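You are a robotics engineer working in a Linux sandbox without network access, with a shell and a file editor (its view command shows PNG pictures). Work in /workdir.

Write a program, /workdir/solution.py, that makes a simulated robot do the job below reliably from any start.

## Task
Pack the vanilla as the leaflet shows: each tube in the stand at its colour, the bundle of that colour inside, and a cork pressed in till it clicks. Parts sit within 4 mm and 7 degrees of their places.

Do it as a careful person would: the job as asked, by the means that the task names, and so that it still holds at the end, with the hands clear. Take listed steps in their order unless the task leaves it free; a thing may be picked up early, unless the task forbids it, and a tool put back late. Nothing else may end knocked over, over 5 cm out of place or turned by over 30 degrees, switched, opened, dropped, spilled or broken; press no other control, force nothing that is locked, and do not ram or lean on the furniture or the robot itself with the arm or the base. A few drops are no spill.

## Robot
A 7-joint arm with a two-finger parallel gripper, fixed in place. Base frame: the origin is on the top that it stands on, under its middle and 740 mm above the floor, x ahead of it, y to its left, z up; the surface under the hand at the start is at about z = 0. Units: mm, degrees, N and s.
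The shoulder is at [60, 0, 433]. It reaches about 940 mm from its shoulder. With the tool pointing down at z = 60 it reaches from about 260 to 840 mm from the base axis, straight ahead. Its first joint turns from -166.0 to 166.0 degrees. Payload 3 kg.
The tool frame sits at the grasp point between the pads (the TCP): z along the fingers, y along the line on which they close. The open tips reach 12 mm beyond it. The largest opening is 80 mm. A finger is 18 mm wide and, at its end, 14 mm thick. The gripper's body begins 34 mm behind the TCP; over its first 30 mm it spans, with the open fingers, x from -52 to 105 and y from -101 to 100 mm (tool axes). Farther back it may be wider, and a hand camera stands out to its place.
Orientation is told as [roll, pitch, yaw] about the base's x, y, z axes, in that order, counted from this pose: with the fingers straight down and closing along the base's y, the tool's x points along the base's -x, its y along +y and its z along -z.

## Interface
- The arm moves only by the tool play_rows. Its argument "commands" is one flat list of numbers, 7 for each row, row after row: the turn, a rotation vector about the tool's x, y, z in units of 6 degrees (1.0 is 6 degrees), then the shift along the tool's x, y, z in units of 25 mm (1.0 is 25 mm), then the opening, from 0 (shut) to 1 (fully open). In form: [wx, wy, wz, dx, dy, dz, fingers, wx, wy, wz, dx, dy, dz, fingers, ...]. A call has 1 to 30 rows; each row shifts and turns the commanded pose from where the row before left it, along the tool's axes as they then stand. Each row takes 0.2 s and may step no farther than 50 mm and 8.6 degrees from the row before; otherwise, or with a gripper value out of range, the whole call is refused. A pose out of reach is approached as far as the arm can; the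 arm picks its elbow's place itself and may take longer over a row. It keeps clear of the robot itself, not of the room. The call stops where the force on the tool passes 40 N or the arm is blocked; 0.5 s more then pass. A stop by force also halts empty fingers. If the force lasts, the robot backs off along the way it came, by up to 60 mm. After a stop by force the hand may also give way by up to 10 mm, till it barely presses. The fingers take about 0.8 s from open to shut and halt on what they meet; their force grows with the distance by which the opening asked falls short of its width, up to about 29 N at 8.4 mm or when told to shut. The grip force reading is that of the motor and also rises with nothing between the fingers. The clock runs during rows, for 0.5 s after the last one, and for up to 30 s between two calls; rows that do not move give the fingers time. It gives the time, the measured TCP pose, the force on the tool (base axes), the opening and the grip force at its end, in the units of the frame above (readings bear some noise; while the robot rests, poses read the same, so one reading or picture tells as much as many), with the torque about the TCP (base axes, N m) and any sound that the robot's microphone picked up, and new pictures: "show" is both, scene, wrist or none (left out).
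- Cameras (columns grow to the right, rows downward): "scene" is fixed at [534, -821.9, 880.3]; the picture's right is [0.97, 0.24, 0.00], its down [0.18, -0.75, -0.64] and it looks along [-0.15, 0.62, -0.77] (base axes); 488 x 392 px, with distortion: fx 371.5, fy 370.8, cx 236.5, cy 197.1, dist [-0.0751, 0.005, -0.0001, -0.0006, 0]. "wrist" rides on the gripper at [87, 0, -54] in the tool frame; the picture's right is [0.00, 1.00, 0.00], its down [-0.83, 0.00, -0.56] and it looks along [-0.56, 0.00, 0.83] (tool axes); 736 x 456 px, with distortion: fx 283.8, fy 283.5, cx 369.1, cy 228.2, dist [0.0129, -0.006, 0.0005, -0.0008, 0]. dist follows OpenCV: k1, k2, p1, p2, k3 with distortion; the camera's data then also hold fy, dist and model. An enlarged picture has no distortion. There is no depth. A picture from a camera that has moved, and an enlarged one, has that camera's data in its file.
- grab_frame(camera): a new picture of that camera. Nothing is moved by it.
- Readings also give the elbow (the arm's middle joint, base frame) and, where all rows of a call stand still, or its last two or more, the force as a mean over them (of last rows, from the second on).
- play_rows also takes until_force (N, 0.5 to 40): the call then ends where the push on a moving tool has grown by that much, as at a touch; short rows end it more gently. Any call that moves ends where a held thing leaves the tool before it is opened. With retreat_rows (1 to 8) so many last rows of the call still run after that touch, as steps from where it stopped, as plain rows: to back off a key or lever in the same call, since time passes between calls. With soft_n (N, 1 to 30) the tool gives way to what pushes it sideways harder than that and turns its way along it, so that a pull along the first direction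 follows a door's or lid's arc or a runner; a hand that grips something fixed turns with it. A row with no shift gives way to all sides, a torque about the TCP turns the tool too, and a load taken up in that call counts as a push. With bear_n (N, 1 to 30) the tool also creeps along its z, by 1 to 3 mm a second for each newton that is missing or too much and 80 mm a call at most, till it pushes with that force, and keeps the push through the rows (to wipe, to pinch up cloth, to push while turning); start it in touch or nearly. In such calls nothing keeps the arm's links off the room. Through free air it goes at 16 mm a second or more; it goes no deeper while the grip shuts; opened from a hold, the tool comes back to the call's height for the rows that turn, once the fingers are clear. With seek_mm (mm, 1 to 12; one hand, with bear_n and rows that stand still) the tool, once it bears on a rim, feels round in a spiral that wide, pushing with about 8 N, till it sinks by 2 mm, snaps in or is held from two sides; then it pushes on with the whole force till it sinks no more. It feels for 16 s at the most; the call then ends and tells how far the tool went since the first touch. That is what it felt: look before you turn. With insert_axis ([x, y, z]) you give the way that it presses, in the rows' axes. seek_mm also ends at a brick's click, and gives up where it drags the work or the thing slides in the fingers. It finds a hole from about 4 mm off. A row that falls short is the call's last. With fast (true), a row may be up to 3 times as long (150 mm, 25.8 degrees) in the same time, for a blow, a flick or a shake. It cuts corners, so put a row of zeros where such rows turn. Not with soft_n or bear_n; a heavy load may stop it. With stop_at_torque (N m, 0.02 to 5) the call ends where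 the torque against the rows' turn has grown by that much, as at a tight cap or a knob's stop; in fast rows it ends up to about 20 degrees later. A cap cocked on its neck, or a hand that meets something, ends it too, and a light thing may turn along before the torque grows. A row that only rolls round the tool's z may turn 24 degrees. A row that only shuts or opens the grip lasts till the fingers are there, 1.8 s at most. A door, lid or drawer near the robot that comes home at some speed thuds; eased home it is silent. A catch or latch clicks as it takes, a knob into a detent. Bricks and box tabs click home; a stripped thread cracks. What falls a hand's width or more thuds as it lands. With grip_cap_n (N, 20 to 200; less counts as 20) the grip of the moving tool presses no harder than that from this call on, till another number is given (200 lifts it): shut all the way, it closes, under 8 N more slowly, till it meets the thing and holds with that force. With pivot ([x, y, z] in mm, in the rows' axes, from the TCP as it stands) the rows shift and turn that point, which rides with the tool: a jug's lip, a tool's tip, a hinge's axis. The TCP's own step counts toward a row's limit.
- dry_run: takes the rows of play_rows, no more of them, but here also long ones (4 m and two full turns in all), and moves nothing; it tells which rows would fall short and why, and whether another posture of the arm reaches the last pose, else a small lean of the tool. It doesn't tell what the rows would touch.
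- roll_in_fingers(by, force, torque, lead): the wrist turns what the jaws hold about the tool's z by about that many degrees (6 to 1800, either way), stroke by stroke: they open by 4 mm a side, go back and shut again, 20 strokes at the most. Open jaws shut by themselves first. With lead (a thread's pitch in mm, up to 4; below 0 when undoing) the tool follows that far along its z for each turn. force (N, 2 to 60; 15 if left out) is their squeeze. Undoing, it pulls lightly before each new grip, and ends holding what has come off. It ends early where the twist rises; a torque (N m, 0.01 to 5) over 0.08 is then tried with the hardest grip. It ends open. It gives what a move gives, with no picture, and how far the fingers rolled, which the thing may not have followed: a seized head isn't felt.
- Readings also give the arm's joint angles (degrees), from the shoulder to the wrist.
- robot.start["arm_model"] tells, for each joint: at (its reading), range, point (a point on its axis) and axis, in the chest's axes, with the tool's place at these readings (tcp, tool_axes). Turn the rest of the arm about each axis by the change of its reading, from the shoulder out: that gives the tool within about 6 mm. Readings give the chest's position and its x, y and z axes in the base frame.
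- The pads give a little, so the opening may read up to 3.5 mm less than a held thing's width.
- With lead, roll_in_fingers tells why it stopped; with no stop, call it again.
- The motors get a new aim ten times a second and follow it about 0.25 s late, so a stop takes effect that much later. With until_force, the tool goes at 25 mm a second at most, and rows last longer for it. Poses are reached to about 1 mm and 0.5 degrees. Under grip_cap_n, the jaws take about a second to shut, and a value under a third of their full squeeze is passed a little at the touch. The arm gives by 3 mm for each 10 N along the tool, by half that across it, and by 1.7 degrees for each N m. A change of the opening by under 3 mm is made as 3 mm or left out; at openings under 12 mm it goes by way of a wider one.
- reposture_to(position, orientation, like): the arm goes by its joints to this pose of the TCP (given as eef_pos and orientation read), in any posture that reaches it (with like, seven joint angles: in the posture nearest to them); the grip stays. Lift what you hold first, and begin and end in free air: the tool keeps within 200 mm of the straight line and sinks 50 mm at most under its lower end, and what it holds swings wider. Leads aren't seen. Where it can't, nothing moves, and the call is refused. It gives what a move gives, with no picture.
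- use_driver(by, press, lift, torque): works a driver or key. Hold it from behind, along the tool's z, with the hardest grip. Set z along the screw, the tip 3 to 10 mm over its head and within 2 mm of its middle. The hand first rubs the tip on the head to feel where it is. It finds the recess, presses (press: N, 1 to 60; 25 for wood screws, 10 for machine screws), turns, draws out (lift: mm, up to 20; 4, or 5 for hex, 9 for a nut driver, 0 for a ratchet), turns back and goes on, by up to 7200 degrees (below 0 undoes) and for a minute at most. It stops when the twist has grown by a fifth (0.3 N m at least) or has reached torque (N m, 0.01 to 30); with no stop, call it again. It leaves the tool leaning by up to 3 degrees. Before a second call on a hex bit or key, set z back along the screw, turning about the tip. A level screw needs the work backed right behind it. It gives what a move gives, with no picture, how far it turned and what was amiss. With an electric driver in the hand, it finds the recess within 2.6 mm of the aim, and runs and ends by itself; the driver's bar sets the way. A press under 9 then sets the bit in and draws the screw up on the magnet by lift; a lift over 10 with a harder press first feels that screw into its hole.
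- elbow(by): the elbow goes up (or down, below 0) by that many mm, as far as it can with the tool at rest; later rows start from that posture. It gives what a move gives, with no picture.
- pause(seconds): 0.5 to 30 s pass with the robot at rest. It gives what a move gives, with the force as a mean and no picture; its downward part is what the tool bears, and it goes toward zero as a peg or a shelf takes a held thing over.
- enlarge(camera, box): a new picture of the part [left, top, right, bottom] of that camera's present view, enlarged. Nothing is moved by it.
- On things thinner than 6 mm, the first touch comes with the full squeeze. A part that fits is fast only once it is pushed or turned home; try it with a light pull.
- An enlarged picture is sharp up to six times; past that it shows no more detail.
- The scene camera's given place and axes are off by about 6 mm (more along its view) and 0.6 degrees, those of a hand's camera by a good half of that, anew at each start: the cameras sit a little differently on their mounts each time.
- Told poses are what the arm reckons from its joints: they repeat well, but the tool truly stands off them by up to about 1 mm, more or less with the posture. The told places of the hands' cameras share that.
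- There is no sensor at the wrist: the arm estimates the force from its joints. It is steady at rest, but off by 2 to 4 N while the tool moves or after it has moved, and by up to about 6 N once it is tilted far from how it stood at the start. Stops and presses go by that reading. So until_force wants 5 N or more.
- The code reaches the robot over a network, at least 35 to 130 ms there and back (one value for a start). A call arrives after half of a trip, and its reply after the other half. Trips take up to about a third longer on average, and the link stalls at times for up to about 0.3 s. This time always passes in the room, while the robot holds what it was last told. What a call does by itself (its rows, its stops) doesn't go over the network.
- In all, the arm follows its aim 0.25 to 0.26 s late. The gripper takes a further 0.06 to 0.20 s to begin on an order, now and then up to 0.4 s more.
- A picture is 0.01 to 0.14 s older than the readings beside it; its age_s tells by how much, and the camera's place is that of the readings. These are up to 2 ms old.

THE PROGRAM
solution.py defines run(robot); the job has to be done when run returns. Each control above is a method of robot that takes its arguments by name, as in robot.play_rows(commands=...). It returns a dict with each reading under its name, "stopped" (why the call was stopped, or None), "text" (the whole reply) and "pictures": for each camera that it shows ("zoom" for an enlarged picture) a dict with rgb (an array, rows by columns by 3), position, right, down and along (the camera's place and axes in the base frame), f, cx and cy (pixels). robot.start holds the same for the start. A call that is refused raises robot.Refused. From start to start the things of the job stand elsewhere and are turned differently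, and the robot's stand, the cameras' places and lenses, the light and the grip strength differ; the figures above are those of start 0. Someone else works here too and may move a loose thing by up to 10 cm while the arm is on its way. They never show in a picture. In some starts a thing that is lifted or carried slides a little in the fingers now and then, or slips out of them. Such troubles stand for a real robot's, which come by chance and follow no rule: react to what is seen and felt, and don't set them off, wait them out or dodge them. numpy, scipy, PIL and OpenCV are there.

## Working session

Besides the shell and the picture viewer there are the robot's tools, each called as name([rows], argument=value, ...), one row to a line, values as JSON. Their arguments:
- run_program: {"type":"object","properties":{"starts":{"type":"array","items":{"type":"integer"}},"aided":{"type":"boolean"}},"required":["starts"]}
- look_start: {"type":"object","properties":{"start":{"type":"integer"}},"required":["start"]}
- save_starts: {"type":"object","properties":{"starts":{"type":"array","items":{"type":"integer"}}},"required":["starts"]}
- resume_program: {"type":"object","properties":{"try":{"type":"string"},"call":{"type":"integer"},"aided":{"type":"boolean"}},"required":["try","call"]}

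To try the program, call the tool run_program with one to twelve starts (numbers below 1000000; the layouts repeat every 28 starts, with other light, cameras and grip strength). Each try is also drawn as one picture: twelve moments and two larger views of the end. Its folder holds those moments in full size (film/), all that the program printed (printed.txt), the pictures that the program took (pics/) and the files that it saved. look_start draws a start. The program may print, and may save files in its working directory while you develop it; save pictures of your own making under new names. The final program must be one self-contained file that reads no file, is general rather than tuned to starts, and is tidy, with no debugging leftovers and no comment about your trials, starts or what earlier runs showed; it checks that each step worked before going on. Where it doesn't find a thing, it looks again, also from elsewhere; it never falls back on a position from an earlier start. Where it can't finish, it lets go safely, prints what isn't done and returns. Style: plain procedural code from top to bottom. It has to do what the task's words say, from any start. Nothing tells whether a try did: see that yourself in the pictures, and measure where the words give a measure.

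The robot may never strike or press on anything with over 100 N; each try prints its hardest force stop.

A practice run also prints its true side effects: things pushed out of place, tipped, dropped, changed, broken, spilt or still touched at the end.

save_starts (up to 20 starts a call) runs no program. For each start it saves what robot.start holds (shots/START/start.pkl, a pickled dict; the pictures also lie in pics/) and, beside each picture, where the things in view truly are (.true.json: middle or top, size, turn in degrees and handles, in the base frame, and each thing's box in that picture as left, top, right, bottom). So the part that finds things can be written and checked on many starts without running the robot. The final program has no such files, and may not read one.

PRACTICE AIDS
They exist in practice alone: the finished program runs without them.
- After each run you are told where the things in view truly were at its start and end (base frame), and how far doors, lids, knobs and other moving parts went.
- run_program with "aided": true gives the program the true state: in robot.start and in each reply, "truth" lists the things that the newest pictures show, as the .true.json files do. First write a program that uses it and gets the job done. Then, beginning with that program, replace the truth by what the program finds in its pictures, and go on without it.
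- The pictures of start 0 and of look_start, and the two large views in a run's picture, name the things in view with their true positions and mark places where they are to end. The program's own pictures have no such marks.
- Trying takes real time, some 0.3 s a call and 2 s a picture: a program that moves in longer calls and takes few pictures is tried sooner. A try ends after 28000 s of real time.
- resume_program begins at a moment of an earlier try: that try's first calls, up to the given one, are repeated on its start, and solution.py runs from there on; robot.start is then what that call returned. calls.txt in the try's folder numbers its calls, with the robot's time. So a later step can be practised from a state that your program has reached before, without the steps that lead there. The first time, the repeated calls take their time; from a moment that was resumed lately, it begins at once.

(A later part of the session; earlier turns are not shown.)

```bash
cd /workdir && cat src/40_move.py src/50_look.py
```

```text
BODIES = {  # each round thing's extent along its axis, and its radius
    "tube": (0, TUBE_LENGTH, 15), "bundle": (-BUNDLE_LENGTH / 2, BUNDLE_LENGTH / 2, 9.5), "cork": (0, CORK_HEIGHT, 17),
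    "mug": (0, 97, 78), "orange": (0, 72, 40)}
FIXTURES = [  # the table, the robot's plate with its foot and post, and the robot's trunk
    solid(frame([0, 0, -50]), [3000, 3000, 50]), solid(frame([-30, 45, 85]), [180, 165, 15]),
    solid(frame([0, 0, 35]), [0, 0, 35], 100), solid(frame([-160, 170, 700]), [0, 0, 600], 32),
    solid(frame([20, 0, 130]), [40, 25, 30], 72), solid(frame([60, 0, 215]), [0, 0, 115], 66),
    solid(frame([60, 0, 415]), [0, 0, 85], 105)]


def stand_block(job):
    return solid(shifted(job.stand.pose, STAND_TOP / 2 * UP), [135, 38, STAND_TOP / 2])


def drying_rest(job):
    """The rungs and rails of the drying rest, as solids; a bed is the stretch of it on which a bundle lies or lay."""
    beds = [bed for bed in job.beds + [thing.bed for thing in job.things] if bed is not None]
    return ([solid(bed @ frame([0, 0, 3]), [60, 30, 4]) for bed in beds]
            + [solid(bed @ frame([x, 0, RAIL_TOP / 2]), [7, 34, RAIL_TOP / 2]) for bed in beds for x in (-TIE, TIE)])


def furniture(job):
    """The fixtures, the leaflet with its prop, the wall behind it and the stand, as solids."""
    sheet = job.leaflet.pose
    return FIXTURES + [
        solid(sheet @ frame(axes=LEAFLET_LEAN) @ frame([0, 149, -26]), [213, 151, 30]),
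        solid(sheet @ frame([0, 165, 133]), [213, 32, 133]), solid(sheet @ frame([0, 300, 600]), [2000, 100, 800]),
        stand_block(job)]


def body(kind, pose):
    low, high, radius = BODIES[kind]
    return solid(pose @ frame([0, 0, (low + high) / 2]), [0, 0, (high - low) / 2], radius)


def obstacles(job, but=None):
    """All that is known to stand about, as solids."""
    things = [thing for thing in job.things if not (thing.pose is None or thing.held or thing is but)]
    return furniture(job) + drying_rest(job) + [body(thing.kind, thing.pose) for thing in things]


def filling(kind, pose):
    """Balls that fill a round thing at this pose."""
    low, high, radius = BODIES[kind]
    return balls(apply(pose, np.linspace(low + 0.7 * radius, high - 0.7 * radius, 12)[:, None] * UP), radius + 1)


def load_shape(job):
    """Balls, in the tool's axes, that fill what the hand holds."""
    return np.vstack([np.zeros((0, 4))] + [filling(thing.kind, np.linalg.inv(thing.grip)) for thing in job.things if thing.held])


def note(job, reply):
    """Takes over the readings of a reply and tells whether the move ran to its end."""
    axes = Rotation.from_euler("xyz", reply["orientation"], degrees=True).as_matrix() @ DOWN_AXES
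    job.tool, job.q = frame(reply["eef_pos"], axes), np.radians(reply["joint angles"])
    job.width, job.thrust = reply["gripper_width"], reply["contact_force"][2]
    job.heard += str(reply.get("heard", ""))
    for thing in job.things:
        if thing.held:
            thing.pose = job.tool @ np.linalg.inv(thing.grip)
            if job.opening == 0 and job.width < 6:
                lose(thing)
                raise RuntimeError(f"the {thing.name} slipped out of the fingers")
    return not reply.get("stopped")


def lose(thing):
    """Forgets where a thing is, but not where to begin looking for it."""
    thing.last, thing.pose, thing.shown, thing.held, thing.placed = thing.pose[:3, 3], None, None, False, False


def play(job, rows, **options):
    rows = np.column_stack([rows, np.full(len(rows), job.opening / 80)])
    return all(note(job, job.robot.play_rows(commands=rows[first:first + 30].ravel().tolist(), **options))
               for first in range(0, len(rows), 30))


def set_fingers(job, opening):
    job.opening = opening
    play(job, np.zeros((1, 6)))


def glide(job, goal, step=15.0, **options):
    """Moves the tool straight to the goal, by at most the step in each row; tells whether it got there."""
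    twist, way = rotation_vector(job.tool[:3, :3].T @ goal[:3, :3]), goal[:3, 3] - job.tool[:3, 3]
    count = int(max(norm(way) / step, np.degrees(norm(twist)) / 4)) + 1
    axes = job.tool[:3, :3] @ Rotation.from_rotvec(np.outer(np.arange(count) / count, twist)).as_matrix()
    rows = np.column_stack([np.tile(np.degrees(twist) / 6, (count, 1)), way @ axes / 25]) / count
    return play(job, np.vstack([rows, np.zeros(6)]), **options)


def swing(job, goal, stretch=0.9):
    """Moves the arm by its joints to a posture, in stretches short enough to be accepted and gone straight."""
    for q in np.linspace(job.q, goal, int(np.abs(goal - job.q).max() / stretch) + 2)[1:]:
        tool = tool_at(q)
        try:
            reply = job.robot.reposture_to(position=tool[:3, 3].tolist(), like=np.degrees(q).tolist(),
                                           orientation=roll_pitch_yaw(tool[:3, :3] @ DOWN_AXES).tolist())
        except job.robot.Refused as refusal:
            if stretch < 0.15:
                raise RuntimeError(f"a move was refused: {refusal}") from refusal
            swing(job, q, stretch / 3)
            continue
        if not note(job, reply):
            raise RuntimeError(f"a move was stopped: {reply['stopped']}")


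def travel(job, goal):
    """Takes the arm to a posture, round all that stands about; tells whether there was a free way."""
    way = joint_path(job.q, goal, hand_shape(job.width, load_shape(job)), obstacles(job), job.chance)
    for posture in way:
        swing(job, posture)
    return bool(way) and play(job, np.zeros((1, 6)))


def travel_to_best(job, costs, entries):
    """Takes the arm to a posture of low cost to which there is a free way, and returns its index; None if there is none."""
    for k in np.argsort(costs)[:7:2]:
        if np.isfinite(costs[k]) and travel(job, entries[k]):
            return k
    return None
CAMERA = np.array([87.0, 0.0, -54.0])
QUARTERS = ([0, 0, 376, 233], [360, 0, 736, 233], [0, 223, 376, 456], [360, 223, 736, 456])
SURVEY_BEARINGS = (55, 0, -55, -90, -28, 28, 90)
RIM = HOLE_FLOOR + TUBE_LENGTH
SEATS = {"tube": HOLE_FLOOR, "bundle": HOLE_FLOOR + 6 + BUNDLE_LENGTH / 2, "cork": RIM - 12}
ON_END = [frame(BUNDLE_LENGTH / 2 * UP, axes) for axes in (np.eye(3), DOWN_AXES)]
PROOF = {"cork": (17, 0.5)}
HUES = dict(zip(COLOURS, ([1, 0, 0], [0, -1, 0], [-0.7, -0.7, 0], [-0.6, 0.8, 0])))


def new_thing(kind, slot=None):
    colour = None if kind == "cork" else slot
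    return SimpleNamespace(kind=kind, colour=colour, name=f"{colour} {kind}" if colour else kind, slot=slot,
                           pose=None, last=None, grain=np.inf, evidence=0, shown=None, cameras=[], misses=[],
                           bed=None, grip=None, held=False, placed=False)


def seat(job, thing):
    """The pose in which a thing is to end."""
    return job.stand.pose @ frame([HOLES[thing.slot], 0, SEATS[thing.kind]])


def spot_of(thing, pose):
    return apply(pose, [key_point(thing)])[0]


def in_sight(job, view, thing, spot):
    """Whether such a thing at this spot would be over this table and show well in the view."""
    x, y, _ = apply(np.linalg.inv(job.leaflet.pose), [spot])[0]
    sight = view.pose[:3, 3] - spot
    framed = (np.abs(pixels(view, spot) - view.centre) < view.centre).all() and grain(view, spot) < 2.4
    screens = [body(other.kind, other.pose) for other in job.things
               if other.placed or thing.kind == "cork" and other.colour and other.pose is not None]
    return (norm(spot[:2]) < 1080 and abs(x) < 720 and y > -650 and framed and sight[2] > 0.42 * norm(sight)
            and clearance(np.linspace(spot, spot + sight, 80), 0.0, furniture(job) + screens) > 0)


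def snap(job):
    picture = job.robot.grab_frame(camera="wrist")["pictures"]["wrist"]
    return less_fingers(view_of(picture, job.cast, job.mount), job.tool, job.width)


def track_stand(job, view):
    """Brings the stand's pose up to date and tells whether the view shows it well."""
    stand = job.stand
    evidence, _, pose = settle(stand, stand.pose, [view])
    if evidence < 120:
        near = sightings(stand, [view], [], lambda spot: norm(spot - spot_of(stand, stand.pose)) < 200)
        evidence, _, pose = near[0] if near else (0, 0, None)
    if evidence < 120:
        return False
    sight = view.pose[:3, 3] - pose[:3, 3]
    if norm(sight) ** 2 / sight[2] < 480 or apart(pose, stand.pose) > 6:
        stand.pose = pose
    for thing in job.things:
        if thing.placed:
            thing.pose = seat(job, thing)
    return True


def loose_sightings(job, alike, views, hidden, possible):
    """Sightings of things of one sort as they usually rest and, once one of them has been lost, as they may after a fall."""
    thing = alike[0]
    found = sightings(thing, views, hidden, possible)
    if not thing.slot:
        return [one for one in found if clearance(spot_of(thing, one[2])[None], 0.0, furniture(job)) > 28]
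    if any(other.last is not None for other in alike):
        tubes = [body("tube", other.pose) for other in job.things if other.kind == "tube" and other.placed]
        ledges = {"tube": [(RAIL_TOP, drying_rest(job))], "bundle": [(0, FIXTURES[:1])],
                  "cork": [(RAIL_TOP, drying_rest(job)), (RIM - 4, tubes)]}
        for floor, solids in ledges[thing.kind] + [(STAND_TOP, [stand_block(job)])]:
            def borne(spot):
                return clearance(np.array([[*spot[:2], floor]]), 0.0, solids) < (35 if thing.kind == "tube" else 8) and possible(spot)

            rests = [shifted(rest, floor * UP) for rest in (ON_END if thing.kind == "bundle" else RESTS[thing.kind])]
            found += [(0.9 * evidence, contrast, pose) for evidence, contrast, pose in sightings(thing, views, hidden, borne, rests)]
    return sorted(found, key=lambda sighting: -sighting[0])


def from_two_views(job, thing, pose, view):
    """The pose of a fallen thing from a new sighting and the one before, as one view leaves its height and lean open."""
    views, spot = [thing.shown, view], spot_of(thing, pose)
    if thing.kind == "cork":
        both = loose_sightings(job, [thing], views, [], lambda other: norm(other - spot) < 40)
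        return both[0][2] if both else pose
    low, high = (crossing(views, apply(np.array([thing.pose, pose]), [end * UP])[:, 0]) for end in BODIES[thing.kind][:2])
    start = along(np.zeros(3), high - low)
    start = shifted(start, crossing(views, [spot_of(thing, thing.pose), spot]) - spot_of(thing, start))
    poses = np.array([pose] + [fit(thing, one, views, frame(spot_of(thing, one), one[:3, :3]), [8, 8, 8, 0.15, 0.15, 0])[0]
                               for one in (start, pose)])
    before, now = (match(thing, poses, one, plain=0.5)[0] for one in views)
    return poses[np.argmax(np.where(now > 0.8 * now[0], before + now, 0))]


def take_sighting(job, thing, evidence, pose, view):
    """Sets a thing's pose from a sighting, unless a closer look has already shown it on that line of sight."""
    spot = spot_of(thing, pose)
    if thing.pose is not None:
        offset = norm(pixels(view, spot) - pixels(view, spot_of(thing, thing.pose))) * grain(view, spot)
        if offset < 10 and grain(view, spot) > 1.3 * thing.grain:
            return
        if thing.kind == "bundle" and pose[:3, 2] @ thing.pose[:3, 2] < 0:
            pose = pose @ frame(axes=DOWN_AXES)
        fallen = thing.last is not None or thing.kind == "cork" and min(pose[2, 2], thing.pose[2, 2]) < 0.97
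        if thing.shown and fallen and offset < (20 if thing.kind == "cork" else 35):
            pose = from_two_views(job, thing, pose, view)
        pose = aligned(thing.pose, pose)
    thing.pose, thing.grain, thing.evidence = pose, grain(view, spot), evidence
    if thing.kind == "cork" or thing.slot and thing.last is not None:
        thing.shown = cut_out(view, spot, 70 if thing.kind == "cork" else 150)
    if thing.kind == "bundle":
        bed = frame([*pose[:2, 3], 0], turn(2, np.arctan2(pose[1, 2], pose[0, 2])))
        thing.bed = bed if 17 < pose[2, 3] < 28 and abs(pose[2, 2]) < 0.08 else None


def best_sightings(job, alike, view):
    """Where the view shows things of one sort, as (evidence, pose); less proof is needed where one is known to be."""
    hidden, enough = [job.stand] + [thing for thing in job.things if thing.placed], PROOF.get(alike[0].kind, (13, 0.4))
    anywhere = loose_sightings(job, alike, [view], hidden, lambda spot: in_sight(job, view, alike[0], spot))
    found = [(evidence, pose) for evidence, contrast, pose in anywhere if evidence > enough[0] and contrast > enough[1]]
    for thing in [thing for thing in alike if thing.pose is not None]:
        spot = spot_of(thing, thing.pose)
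        if thing.kind == "cork" and thing.pose[2, 2] < 0.97:
            found += [(evidence, pose) for evidence, _, pose in anywhere if evidence > 8 and norm(spot_of(thing, pose) - spot) < 20]
        if np.isfinite(thing.grain) and 0.1 < grain(view, spot) < 1:
            evidence, _, pose = settle(thing, thing.pose, [view])
            contrast, seen = match(thing, pose[None], view, plain=0.5)
            if contrast[0] > 0.45 and seen[0] > 40 and apart(pose, thing.pose) < 8:
                found.append((max(evidence, 10) * 1.1, pose))
    best = []
    for evidence, pose in sorted(found, key=lambda sighting: -sighting[0]):
        if all(norm(spot_of(alike[0], pose) - spot_of(alike[0], other)) > 28 for _, other in best):
            best.append((evidence, pose))
    return best[:len(alike) + 1]


def mismatch(job, view, thing, evidence, pose):
    """How unlikely it is that a sighting is of this thing; endless if the thing is better known to be far from it."""
    if thing.pose is None:
        return 30 - evidence / 100
    spot = spot_of(thing, thing.pose)
    distance = norm(spot_of(thing, pose) - spot)
    if distance < 25:
        return distance / 10 - evidence / 10
    if thing.kind == "cork" and not (distance < 130 and in_sight(job, view, thing, spot)):
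        return np.inf
    return distance / 10 + 40 + thing.evidence - evidence if evidence > thing.evidence * (0.5 if distance < 130 else 1) else np.inf


def notice(job, view):
    """Brings the poses of the loose things up to date, and returns those that the view shows."""
    track_stand(job, view)
    loose, seen = [thing for thing in job.things if not (thing.held or thing.placed)], []
    for name in sorted({thing.name for thing in loose}):
        alike = [thing for thing in loose if thing.name == name]
        found = best_sightings(job, alike, view)
        costs = np.array([[mismatch(job, view, thing, *sighting) for sighting in found] for thing in alike])
        for _ in range(min(costs.shape)):
            j, k = np.unravel_index(costs.argmin(), costs.shape)
            if np.isfinite(costs[j, k]):
                take_sighting(job, alike[j], *found[k], view)
                seen.append(alike[j])
            costs[j], costs[:, k] = np.inf, np.inf
    return seen


def look(job, points, distance, slant, earlier, but=None):
    """A view of the points, the first above all, from about this far and this slant; or None.

    It joins the earlier views, and differs from them."""
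    points, solids = np.array(points, float), obstacles(job)
    bearings, slants = (grid.ravel() for grid in np.meshgrid(np.radians(np.arange(0, 360, 15)), np.radians([-12, 0, 14])))
    axes = turn(2, bearings) @ turn(1, -np.radians(slant - 26) - slants) @ DOWN_AXES
    eyes = points.mean(0) - distance * axes @ turn(1, np.radians(-26)) @ UP
    costs, entries = rate_poses(frame(eyes - axes @ CAMERA, axes), hand_shape(job.width, load_shape(job)), solids, job.q)
    lines = points[:, None] + np.linspace(0.06, 0.9, 24)[:, None] * (eyes[:, None, None] - points[:, None])
    hidden = clearance(lines, 0.0, obstacles(job, but)) < 4
    costs += 5 * hidden.mean(1) + 4 * hidden[:, 0] + 3 * np.abs(slants) + job.chance.uniform(0, 0.2, len(costs))
    for camera in earlier[-3:]:
        costs += 1.5 * (1 + axes[:, :, 1] @ camera[:3, 0]) ** 2
    if travel_to_best(job, costs, entries) is None:
        return None
    view = snap(job)
    earlier.append(view.pose)
    return view


def stand_marks(job):
    return apply(job.stand.pose, [[x, -28, STAND_TOP + 2] for x in HOLES.values()])


def most_evident(found, middle, reach):
    """The pose of the best sighting within reach of a point; None if none is beyond doubt."""
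    sure = [sighting for sighting in found if sighting[0] > 180 and norm(sighting[2][:3, 3] - middle) < reach]
    return max(sure, key=lambda sighting: sighting[0])[2] if sure else None


def survey(job):
    """Looks over the table from high up for the stand and the leaflet, and returns the pictures.

    The finger pads in them tell how far the camera sits from its told place."""
    glide(job, shifted(job.tool, max(1, 450 - job.tool[2, 3]) * UP), 35)
    side, shots, shifts, stands, leaflets = 1 if job.tool[1, 3] > 0 else -1, [], [], [], []
    for bearing in SURVEY_BEARINGS:
        swing(job, np.radians([side * bearing, -25, 0, 117, 0, 104, 0]))
        play(job, np.zeros((2, 6)))
        tiles = [job.robot.enlarge(camera="wrist", box=box)["pictures"]["zoom"] for box in QUARTERS]
        shots.append((stitched(tiles), job.tool))
        if len(shots) < 3:
            continue
        job.cast = colour_cast([picture for picture, _ in shots])
        for picture, tool in shots[len(shifts):]:
            view = view_of(picture, job.cast, np.eye(4))
            shifts.append(camera_shift(view, tool))
            job.mount = frame(np.median(shifts, 0))
            view.pose = view.pose @ job.mount
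            stands += sightings(job.stand, [less_fingers(view, tool, job.width)], [], lambda spot: norm(spot) < 1000)
            leaflets += sightings(job.leaflet, [view], [], lambda spot: norm(spot) < 1500)
        job.stand.pose = most_evident(stands, np.zeros(3), 1000)
        job.leaflet.pose = None if job.stand.pose is None else most_evident(leaflets, job.stand.pose[:3, 3], 650)
        if job.leaflet.pose is not None:
            return shots
    raise RuntimeError("the stand and the leaflet are nowhere to be seen")


def calibrate(job, shots):
    """Finds how the wrist camera is turned on its mount from three sides of the stand, and takes stock of all the views."""
    sides, earlier = [], []
    for distance in (330, 250, 290, 330, 290, 330):
        view = look(job, apply(job.stand.pose, [[0, -15, STAND_TOP]]), distance, 26, earlier)
        before = job.stand.pose
        if view and track_stand(job, view):
            sides = sides + [view] if apart(before, job.stand.pose) < 25 else [view]
        if len(sides) == 3:
            break
    else:
        raise RuntimeError("the stand can't be seen from close by")
    stand = job.stand
    stand.pose, change = fit(stand, stand.pose, sides, stand.pose, [20, 20, 0, 0, 0, 0.3], 8, [0.2] * 3 + [0.007] * 3)
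    job.mount = job.mount @ change
    for picture, tool in shots:
        notice(job, less_fingers(view_of(picture, job.cast, job.mount), tool, job.width))
    for view in sides:
        view.pose = view.pose @ change
        notice(job, view)


def inspect(job, thing):
    """Tells whether a close look shows a loose thing about where it is thought to be; if not, it counts as lost."""
    for distance in (250, 350, 280):
        view = look(job, [spot_of(thing, thing.pose)], distance, 34, thing.cameras, thing)
        if view and any(thing is other for other in notice(job, view)) and grain(view, spot_of(thing, thing.pose)) < 1.35:
            return True
    lose(thing)
    return False


def find(job, thing):
    """Gets a close look at a loose thing, if need be by going over the table part by part; tells whether it showed."""
    if thing.pose is not None and inspect(job, thing):
        return True
    spots = apply(job.leaflet.pose, [[x, y, 0] for x in (-450, -150, 150, 450) for y in (-440, -150)] + [[-380, 80, 0], [380, 80, 0]])
    start = job.stand.pose[:3, 3] if thing.last is None else thing.last * [1, 1, 0]
    places = [(spot, []) for spot in [start, *sorted(spots, key=lambda spot: norm(spot - start))]]
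    for spot, earlier in places[:1] + 2 * places:
        view = look(job, [spot + 40 * UP], 380, 32, earlier)
        if view:
            notice(job, view)
        if thing.pose is not None and inspect(job, thing):
            return True
    return False


def measure_load(job, thing, view):
    """Finds how the held thing sits between the fingers, where it may have slid or turned; tells whether it shows."""
    base = frame(job.tool[:3, 3], thing.pose[:3, :3])
    inner = np.linalg.inv(base) @ thing.pose
    slide = 12 if thing.kind == "cork" else 45
    across, lengthwise, tilt = (grid.ravel() for grid in np.meshgrid(
        np.arange(-9, 10, 3), np.arange(-slide, slide + 1, 3), np.radians(np.arange(-45, 46, 2.5))))
    poses = base @ frame(axes=turn(1, tilt)) @ frame(np.column_stack([across, 0 * tilt, lengthwise])) @ inner
    contrast, seen = match(thing, poses, view, 1.2, 0.5)
    likely = (contrast - 0.2) * seen * np.exp(-np.abs(across) / 40 - np.abs(lengthwise) / 150 - np.abs(tilt) / 2)
    fits = [fit(thing, thing.pose, [view], base, [0.7, 1.5, 0.7, 0.01, 0.015, 0], 3)[0]]
    fits += [fit(thing, pose, [view], frame(job.tool[:3, 3], pose[:3, :3]), [8, 1, 12, 0.01, 0.25, 0], 3)[0]
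             for pose in [thing.pose, *poses[np.argsort(-likely)[:5]]]]
    contrast, seen = match(thing, np.array(fits), view, 0.4, 0.8)
    evidence = (contrast - 0.2) * seen * [1 if k == 0 else 0.88 - apart(pose, thing.pose) / 400 for k, pose in enumerate(fits)]
    shows = contrast[evidence.argmax()] > (0.46 if thing.kind == "cork" else 0.3)
    if shows:
        thing.pose = fits[evidence.argmax()]
        thing.grip = np.linalg.inv(thing.pose) @ job.tool
    return shows


def shows_seated(job, thing, view):
    """Whether the view shows the thing in its place in the stand."""
    pose = seat(job, thing)
    if thing.kind != "bundle":
        _, contrast, fitted = settle(thing, pose, [view])
        return contrast > 0.3 and apart(fitted, pose) < 4
    towards = view.pose[:3, 3] - pose[:3, 3]
    front = along(pose[:3, 3], UP) @ frame(axes=turn(2, np.arctan2(towards[1], towards[0])))
    u, v = pixels(view, apply(front, [[8, y, TIE + z] for z in range(-20, 21, 2) for y in (-4, 0, 4)])).T
    hue = ndimage.map_coordinates(view.features @ HUES[thing.colour], [v, u], order=1, cval=np.nan).reshape(-1, 3).mean(1)
    return hue[6:15].max() - max(hue[:6].min(), hue[15:].min()) > 0.08


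def confirm(job, thing):
    """Looks at the stand, from more sides if need be, and tells whether the thing shows in its place."""
    earlier = []
    for distance in (310, 280, 350, 260, 300):
        spot = spot_of(thing, seat(job, thing)) + TIE * UP * (thing.kind == "bundle")
        view = look(job, np.vstack([spot, spot, stand_marks(job)]), distance, 36, earlier, thing)
        if view:
            notice(job, view)
            if shows_seated(job, thing, view):
                return True
    return False
```

```bash
cd /workdir && cat src/60_job.py
```

```text
BACK_OFF = 55.0
SPINS = frame(axes=turn(2, np.radians(np.arange(0, 360, 12))))
WIDTHS = {"tube": 29.5, "bundle": 18.0, "cork": 33.5}
STEM_WIDTH = 23.5
OPENINGS = {"tube": (54, 42, 37), "bundle": (36, 28, 24), "cork": (56, 44, 40)}
GRIPS = {  # cost, the tool's lean from the thing's axis, and the TCP's place across and along that axis
    "tube": [(abs(lean) / 30, lean, 0, 128) for lean in (0, -15, -30, -42, -54)]
            + [(2 + abs(lean + 50) / 20, lean, -3, 122) for lean in (-45, -60, -75)]
            + [(3, -48, -7, 139), (4, -62, -3, 104), (5, -75, -3, 92), (6, -90, -3, 75), (7, -90, -3, 45)],
    "bundle": [(extra + abs(lean + 45) / 20, lean, across, height) for lean in (-45, -33, -60, -75, -90)
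               for extra, across, height in ((0, -8.5, 34), (2, -6, 50), (3, -6, 12))],
    "cork": [(abs(lean) / 25, lean, 0, 25) for lean in (0, 15, -15, 30, -30, 45, -45)]
            + [(1.5 + abs(lean) / 25, lean, 2 * np.sign(lean), 22) for lean in (20, -20, 35, -35, 50, -50, 65, -65)]}
LAYOVER_POSES = {  # cost and pose; a cork that is upside down comes upright by way of its rim
    "tube": [(0, RESTS["tube"][0]), (4, RESTS["tube"][1])], "bundle": [(0, RESTS["bundle"][1])],
    "cork": [(0, RESTS["cork"][0]), (3, frame([0, 0, 21], turn(1, np.radians(100)))), (18, RESTS["cork"][1])]}
SLACK = {"tube": 4.5, "cork": 7}
SPARE_GRIPS = {  # grips that serve only to bring a thing to a better place
    "tube": [(5 + abs(height - 75) / 25 + abs(abs(lean) - 80) / 40, lean, 3 * np.sign(lean), height)
             for lean in (-120, -105, -90, -75, -60, -45, 45, 60, 75, 90, 105, 120) for height in (15, 35, 55, 75, 95, 115, 135)],
    "bundle": [(4 + abs(height) / 25, lean, 8 * np.sign(lean), height)
               for lean in (-90, -70, -50, 50, 70, 90) for height in (-34, -12, 0, 22, 34)],
    "cork": [(3 + abs(abs(lean) - 120) / 20, lean, 2 * np.sign(lean), 10) for lean in (-140, -128, -115, 115, 128, 140)]
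            + [(5, lean, 2 * np.sign(lean), 19) for lean in (-105, -90, -78, 78, 90, 105)] + [(7, 180, 0, 11)]
            + [(across + 3, lean, across * np.sign(lean), 22) for lean in (-90, -72, 72, 90) for across in (6, 9)]
            + [(9, lean, 0, height) for lean in (-135, 135, 180) for height in (1, -3)]}


def destination(job, thing):
    """Where a thing goes: its pose, the height of the mouth that it enters, and how low the TCP may go."""
    return SimpleNamespace(pose=seat(job, thing), mouth=STAND_TOP if thing.kind == "tube" else RIM,
                           lowest=RIM + 19 if thing.kind == "bundle" else 0, final=True, cost=0)


def height_to_clear(thing, pose, mouth):
    """How far a thing at this pose has to rise for its underside to come level with the mouth."""
    low, high, radius = BODIES[thing.kind]
    return mouth - pose[2, 3] - min(low * pose[2, 2], high * pose[2, 2]) + radius * norm(pose[:2, 2])


def plan_taking(job, thing, pose, grip, solids):
    """The best way to get this grip on a thing at this pose, as (cost, tool pose, posture before it, opening)."""
    ends = [pose[:3, 2], -pose[:3, 2]] if thing.kind == "bundle" else [pose[:3, 2]]
    tools = (along(pose[:3, 3], ends)[:, None] @ SPINS @ grip).reshape(-1, 4, 4)
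    spot, eyes = spot_of(thing, pose), apply(tools, [CAMERA - BACK_OFF * UP])
    doubts = 3.0 * (clearance(spot + np.linspace(0.15, 0.9, 16)[:, None] * (eyes - spot), 0.0, solids) < 3)
    for miss in thing.misses:
        doubts += 2 * np.exp(-(apart(tools, miss) / 30) ** 2)
    for extra, opening in enumerate(OPENINGS[thing.kind]):
        costs, entries = rate_poses(tools, hand_shape(opening), solids, job.q, (-BACK_OFF * tools[:, :3, 2], 60 * UP))
        costs += extra ** 2 + doubts + job.chance.uniform(0, 0.1, len(costs))
        if np.isfinite(costs.min()):
            break
    return costs.min(), tools[costs.argmin()], entries[costs.argmin()], opening


def plan_putting(job, thing, goal, grip, solids):
    """The ways to bring a thing in this grip to the goal, as their costs and the postures above it."""
    tools = along(goal.pose[:3, 3], goal.pose[:3, 2]) @ SPINS @ grip
    lifts = np.maximum(0, goal.lowest - tools[:, 2, 3])
    tools = shifted(tools, lifts[:, None] * UP)
    rises = (height_to_clear(thing, goal.pose, goal.mouth) + 30 - lifts)[:, None] * UP
    costs, entries = rate_poses(tools, hand_shape(WIDTHS[thing.kind] + 12), solids, job.q, (rises, -BACK_OFF * tools[:, :3, 2]))
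    costs[lifts > (np.inf if goal.final else 6)] = np.inf
    return costs, entries


def plan_carrying(job, thing, pose, goals):
    """The best grip for taking a thing from this pose to one of the goals, with the plan for taking it; or None."""
    solids, best, plan = obstacles(job, thing), np.inf, None
    for cost, lean, across, height in sorted(GRIPS[thing.kind] + ([] if goals[0].final else SPARE_GRIPS[thing.kind])):
        grip = frame([across, 0, height], turn(1, np.radians(lean)) @ DOWN_AXES)
        if cost + 4 > best or hand_clearance(grip, HAND_BALLS, [body(thing.kind, np.eye(4))]) < -3:
            continue
        taking, tool, entry, opening = plan_taking(job, thing, pose, grip, solids)
        for goal in goals:
            total = cost + taking + goal.cost
            if total + 1 < best:
                total += plan_putting(job, thing, goal, grip, solids)[0].min()
                if total < best:
                    best, plan = total, SimpleNamespace(cost=total, grip=grip, tool=tool, entry=entry, opening=opening, goal=goal)
    return plan


def layovers(job, thing):
    """Free places on the table, well within reach, where a thing may be put down to be taken anew; the best first."""
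    spots = apply(job.leaflet.pose, job.chance.uniform([-380, -480, 0], [380, -40, 0], (400, 3)))
    room = clearance(spots[:, None] + 5 * UP, 140.0, obstacles(job)[1:])
    spots = spots[np.argsort(np.abs(norm(spots - SHOULDER * [1, 1, 0]) - 480) - 4 * room)[:7]]
    goals, rests = [], LAYOVER_POSES[thing.kind]
    if thing.held:
        hanging = frame(axes=DOWN_AXES) @ np.linalg.inv(thing.grip)
        rests = rests + [(20, shifted(hanging, max(18, height_to_clear(thing, hanging, 0)) * UP))]
    for (extra, rest), spot in itertools.product(rests, spots):
        pose = frame(spot, turn(2, job.chance.uniform(0, 2 * np.pi))) @ rest
        middle = apply(pose, [np.mean(BODIES[thing.kind][:2]) * UP])[0]
        goals.append(SimpleNamespace(pose=shifted(pose, (spot - middle) * [1, 1, 0]), mouth=15, lowest=18, final=False, cost=extra))
    return goals


def foreseen(job, thing):
    """The job as it will stand when it is this thing's turn."""
    turn_of = [other is thing for other in job.things].index(True)
    earlier = [SimpleNamespace(**{**vars(other), "pose": seat(job, other)}) for other in job.things[:turn_of]]
    return SimpleNamespace(**{**vars(job), "things": earlier + job.things[turn_of:]})


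def plan_move(job, thing, aside):
    """A plan that brings a loose thing to its place, or else to a layover; or None."""
    direct = None if aside else plan_carrying(job, thing, thing.pose, [destination(job, thing)])
    return direct or plan_carrying(job, thing, thing.pose, layovers(job, thing))


def clear_way(job, thing):
    """Moves aside the loose part that most keeps the hand from this thing; tells whether it did."""
    others = [other for other in job.things if other.slot and other.pose is not None and not other.placed and other is not thing]
    rest = [one for one in job.things if not any(one is other for other in others)]
    plan = plan_move(SimpleNamespace(**{**vars(job), "things": rest}), thing, False)
    if not (plan and others):
        return False
    tools, shape = np.array([plan.tool, tool_at(plan.entry)]), hand_shape(plan.opening)
    room = [min(*hand_clearance(tools, shape, solids), arm_clearance(plan.entry, solids))
            for solids in ([body(other.kind, other.pose)] for other in others)]
    return min(room) < CLEAR and move(job, others[np.argmin(room)], aside=True)


def crowding(job, points, solids):
    """How badly a thing that fills these points lies: near to tall things, out of good reach or near the table's edge."""
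    x, y, _ = apply(np.linalg.inv(job.leaflet.pose), points).mean(0)
    astray = max(0, abs(norm(points.mean(0) - SHOULDER) - 640) - 100, abs(x) - 520, -540 - y)
    return astray / 100 + sum(min(1, (one[3] + one[4])[2] / 150) * np.exp(-3 - clearance(points[:, None], 150.0, [one]) / 50).mean()
                              for one in solids)


def strokes(job, thing):
    """Pushes for which a thing has room, as (the point pushed, its way), the most useful first; a push at one end swings it."""
    shape, solids, rated = filling(thing.kind, thing.pose), obstacles(job, thing)[1:], []
    points, axis = shape[:, :3], thing.pose[:3, 2]
    tightest = min(0, clearance(points, shape[:, 3], solids)) - 1.5
    for end, step in itertools.product((0,) if thing.kind == "cork" else (0, 1, -1), range(24)):
        way = 55 * turn(2, np.arctan2(axis[1], axis[0]) + step * np.pi / 12)[:, 0]
        moves = way + np.outer(0.7 * end * np.linspace(-1, 1, len(points)) - 0.55 * abs(end), way - (way @ axis) * axis)
        if all(clearance(points + share * moves, shape[:, 3], solids) > tightest for share in (0.3, 0.6, 1)):
            cost = crowding(job, points + moves, solids) + job.chance.uniform(0, 0.03)
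            rated.append((cost, points.mean(0) + 0.4 * end * (points[-1] - points[0]), way))
    return [stroke[1:] for stroke in sorted(rated, key=lambda stroke: stroke[0])]


def push(job, thing):
    """Pushes a thing that the hand can't grip to a better place, with the shut fingers; tells whether it did."""
    itself, shape = [body(thing.kind, thing.pose)], hand_shape(0)
    leans = [turn(2, bearing) @ turn(1, lean) @ turn(2, -bearing) for lean in (0.3, 0.6, 0.9) for bearing in np.arange(12) * np.pi / 6]
    set_fingers(job, 0)
    for point, way in strokes(job, thing):
        heading = turn(2, np.arctan2(way[1], way[0]))
        axes = (heading @ np.array([np.eye(3)] + leans)[:, None] @ turn(2, np.arange(8) * np.pi / 4) @ DOWN_AXES).reshape(-1, 3, 3)
        behind = point - np.outer(np.arange(0, 130, 2), heading[:, 0])
        start = behind[np.argmax(clearance(behind[:, None], 0.0, itself) > 11)]
        starts = start + np.array(list(itertools.product((0, -7), (0, 5, -5), (0,)))) @ heading.T
        tools = (frame(starts[:, None], axes) @ frame(-12 * UP)).reshape(-1, 4, 4)
        level = max(0, point[2] - BODIES[thing.kind][2]) + 4
        tools = shifted(tools, np.outer(level - apply(tools, shape[len(HAND_BALLS):, :3])[..., 2].min(1), UP))
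        tools = tools[hand_clearance(tools, shape, obstacles(job)) > 1]
        tools = tools[::len(tools) // 400 + 1]
        costs, entries = rate_poses(tools, shape, obstacles(job, thing), job.q, (45 * UP, way))
        best = travel_to_best(job, costs + 20 * (1 + tools[:, 2, 2]), entries)
        if best is not None:
            glide(job, tools[best], 3, until_force=7)
            glide(job, shifted(job.tool, 1.1 * way), 3, until_force=8)
            glide(job, shifted(job.tool, 45 * UP - 0.1 * way), 8)
            thing.pose, thing.grain, thing.shown = shifted(thing.pose, 0.7 * way), np.inf, None
            return True
    return False


def take(job, thing, aside):
    """Picks a loose thing up and returns the goal that the grip suits."""
    if not find(job, thing):
        raise LookupError(f"the {thing.name} is nowhere to be seen")
    for _ in range(4):
        plan = plan_move(job, thing, aside)
        if not plan:
            if aside or not (clear_way(job, thing) or push(job, thing)):
                raise LookupError(f"the hand can't get at the {thing.name}")
            raise RuntimeError(f"the {thing.name} had to be freed first")
        held_at = np.linalg.inv(thing.pose) @ plan.tool
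        thing.misses.append(plan.tool)
        set_fingers(job, plan.opening)
        if not travel(job, plan.entry):
            raise RuntimeError(f"there is no free way to the {thing.name}")
        if not any(thing is other for other in notice(job, snap(job))):
            raise RuntimeError(f"the {thing.name} isn't where it was")
        tool = thing.pose @ held_at
        ways_in = shifted(np.tile(tool, (6, 1, 1)), np.outer(np.linspace(0, -BACK_OFF, 6), tool[:3, 2]))
        if apart(tool, plan.tool) < 12 and hand_clearance(ways_in, hand_shape(plan.opening), obstacles(job, thing)).min() > 0:
            break
    else:
        raise RuntimeError(f"the {thing.name} doesn't show in one place twice")
    thing.shown = None
    arrived = glide(job, ways_in[3], 12) and glide(job, tool, 4, until_force=8)
    if not arrived and apart(job.tool, tool) > 5:
        raise RuntimeError(f"the fingers met something on the way to the {thing.name}")
    set_fingers(job, 0)
    by_stem = thing.kind == "cork" and plan.grip[2, 3] < 3
    if abs(job.width - (STEM_WIDTH if by_stem else WIDTHS[thing.kind])) > 4:
        set_fingers(job, plan.opening)
        raise RuntimeError(f"the fingers didn't close on the {thing.name}")
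    job.beds.append(thing.bed)
    thing.held, thing.grip, thing.misses, thing.bed = True, plan.grip, [], None
    glide(job, shifted(job.tool, 60 * UP), 10)
    return plan.goal


def hover(job, thing, goal):
    """Brings the held thing over the goal, and returns the tool pose that sets it there."""
    for _ in range(4):
        if travel_to_best(job, *plan_putting(job, thing, goal, thing.grip, obstacles(job))) is None:
            raise RuntimeError(f"the {thing.name} can't be brought there as it is held")
        grip, before, view = thing.grip, goal.pose, snap(job)
        if not measure_load(job, thing, view) and goal.final:
            raise RuntimeError(f"the {thing.name} doesn't show between the fingers")
        if goal.final and track_stand(job, view):
            goal.pose = seat(job, thing)
        if apart(grip, thing.grip) + apart(before, goal.pose) < 10:
            tool = aligned(thing.pose, goal.pose) @ thing.grip
            return shifted(tool, max(0, goal.lowest - tool[2, 3]) * UP)
    raise RuntimeError(f"the {thing.name} doesn't keep still in the fingers")


def put(job, thing, goal):
    """Lowers the held thing into its goal, and lets go once it is in."""
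    tool = hover(job, thing, goal)
    depth = height_to_clear(thing, tool @ np.linalg.inv(thing.grip), goal.mouth)
    glide(job, shifted(tool, (depth + 5) * UP), 5, until_force=8)
    if goal.final and thing.kind == "bundle":
        glide(job, tool, 4, until_force=6)
        home = job.tool[2, 3] - tool[2, 3] < depth / 2
    else:
        for seeking in (False, True):
            if seeking:
                play(job, np.zeros((5, 6)), bear_n=8, seek_mm=5, insert_axis=(-UP @ job.tool[:3, :3]).tolist())
                tool = shifted(job.tool, (goal.pose[2, 3] - thing.pose[2, 3]) * UP)
            glide(job, shifted(tool, -5 * UP * goal.final), 2, until_force=7)
            measure_load(job, thing, snap(job))
            home = "snap" in job.heard or abs(thing.pose[2, 3] - goal.pose[2, 3]) < (SLACK[thing.kind] if goal.final else 12)
            if home or not goal.final or thing.pose[2, 3] < goal.pose[2, 3]:
                break
    if not home:
        raise RuntimeError(f"the {thing.name} didn't go in")
    thing.held, thing.placed, thing.pose, thing.grain = False, goal.final, goal.pose, np.inf
    set_fingers(job, WIDTHS[thing.kind] + 12)
    glide(job, job.tool @ frame(-BACK_OFF * UP), 12)


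def press(job, cork):
    """Presses a cork that sits in its tube home with the shut fingers; tells whether it clicked."""
    tools = seat(job, cork) @ SPINS @ frame((CORK_HEIGHT + 12) * UP, DOWN_AXES)
    set_fingers(job, 0)
    best = travel_to_best(job, *rate_poses(tools, hand_shape(0), obstacles(job, cork), job.q, (35 * UP,)))
    if best is None:
        raise RuntimeError("the hand can't get over the cork")
    tool = tools[best]
    glide(job, shifted(tool, -3 * UP), 2, until_force=7)
    for _ in range(16):
        if "snap" in job.heard or job.thrust > 34 or job.tool[2, 3] < tool[2, 3] - 4:
            break
        if not play(job, [[0, 0, 0, 0, 0, 1.5 / 25], [0] * 6]):
            break
    glide(job, shifted(job.tool, 55 * UP), 12)
    return "snap" in job.heard


def recover(job):
    """Gets the hand out of a tight spot, straight up, and gives what fell the time to come to rest."""
    try:
        if job.tool[2, 3] < 260:
            glide(job, shifted(job.tool, 50 * UP), 10)
        note(job, job.robot.pause(seconds=2))
    except RuntimeError as trouble:
        print(f"While backing off: {trouble}.")


def set_aside(job, thing):
    """Puts the held thing down on a free part of the table."""
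    for layover in layovers(job, thing):
        if np.isfinite(plan_putting(job, thing, layover, thing.grip, obstacles(job))[0]).any():
            return put(job, thing, layover)
    raise RuntimeError(f"there is no place to put the {thing.name} down")


def let_go(job, thing):
    """Frees the hand of what it still holds: at a free place, or else by lowering it till it rests on something."""
    for _ in range(3):
        try:
            return set_aside(job, thing)
        except RuntimeError as trouble:
            print(f"While putting down: {trouble}.")
            recover(job)
        if not thing.held:
            return
    thing.held = False
    glide(job, shifted(job.tool, (15 - job.tool[2, 3]) * UP), 4, until_force=7)
    set_fingers(job, WIDTHS[thing.kind] + 12)
    glide(job, job.tool @ frame(-BACK_OFF * UP), 12)


def move(job, thing, aside=False):
    """Brings a loose thing to its place, or only aside, with fresh attempts after setbacks; tells whether it got there."""
    failures, goal = 0, None
    for _ in range(6 if aside else 14):
        try:
            if not thing.held:
                failures, goal, job.heard = 0, take(job, thing, aside), ""
            if failures < (3 if goal.final else 1):
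                put(job, thing, goal)
            else:
                set_aside(job, thing)
            if aside or thing.placed:
                return True
        except (RuntimeError, job.robot.Refused) as trouble:
            print(f"Setback: {trouble}.")
            if thing.placed:
                return True
            failures += 1
            recover(job)
        except LookupError as trouble:
            print(f"Setback: {trouble}.")
            break
    if thing.held:
        let_go(job, thing)
    return False


def lies_home(job, thing):
    """Tells whether a thing that is nowhere else to be seen is in its place after all; a cork is also felt for."""
    thing.pose, thing.placed = seat(job, thing), True
    if not (confirm(job, thing) or thing.kind == "cork" and press(job, thing)):
        lose(thing)
    return thing.placed


def pack(job, thing):
    """Puts one thing in its place and checks it there; tells whether that is done."""
    job.heard = ""
    for _ in range(5):
        try:
            if not (thing.placed or move(job, thing) or thing.pose is None and lies_home(job, thing)):
                break
            clicked = thing.kind == "cork" and ("snap" in job.heard or press(job, thing))
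            seen = confirm(job, thing)
            if clicked or seen and thing.kind != "cork":
                return True
            if not seen:
                lose(thing)
        except RuntimeError as trouble:
            print(f"Setback: {trouble}.")
            recover(job)
    return False


def make_room(job, thing):
    """Moves a thing aside, while it still can be got at, if the filled stand would hem it in."""
    goals = [destination(job, thing)]
    later = plan_carrying(foreseen(job, thing), thing, thing.pose, goals)
    if not later or later.cost > 9:
        now = plan_carrying(job, thing, thing.pose, goals)
        if now and (not later or now.cost < later.cost - 2):
            move(job, thing, aside=True)


def run(robot):
    parts = [new_thing(kind, slot) for kind in ("tube", "bundle", "cork") for slot in COLOURS]
    job = SimpleNamespace(robot=robot, stand=new_thing("stand"), leaflet=new_thing("leaflet"), mount=np.eye(4), opening=80,
                          things=parts + [new_thing("mug"), new_thing("orange")], beds=[], heard="", chance=np.random.default_rng(0))
    undone = list(range(len(parts)))
    try:
        note(job, robot.start)
        calibrate(job, survey(job))
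        for thing in parts:
            if thing.pose is None:
                find(job, thing)
        for thing in parts:
            if thing.pose is not None and thing.kind != "tube":
                make_room(job, thing)
        for k, thing in enumerate(parts):
            if k - len(COLOURS) not in undone and pack(job, thing):
                undone.remove(k)
    except (RuntimeError, robot.Refused) as trouble:
        print(f"Stopping: {trouble}.")
    for k in undone:
        print(f"Not done: the {parts[k].kind} at {parts[k].slot}.")
    if not undone:
        print("All four tubes are in the stand, filled and corked.")
```

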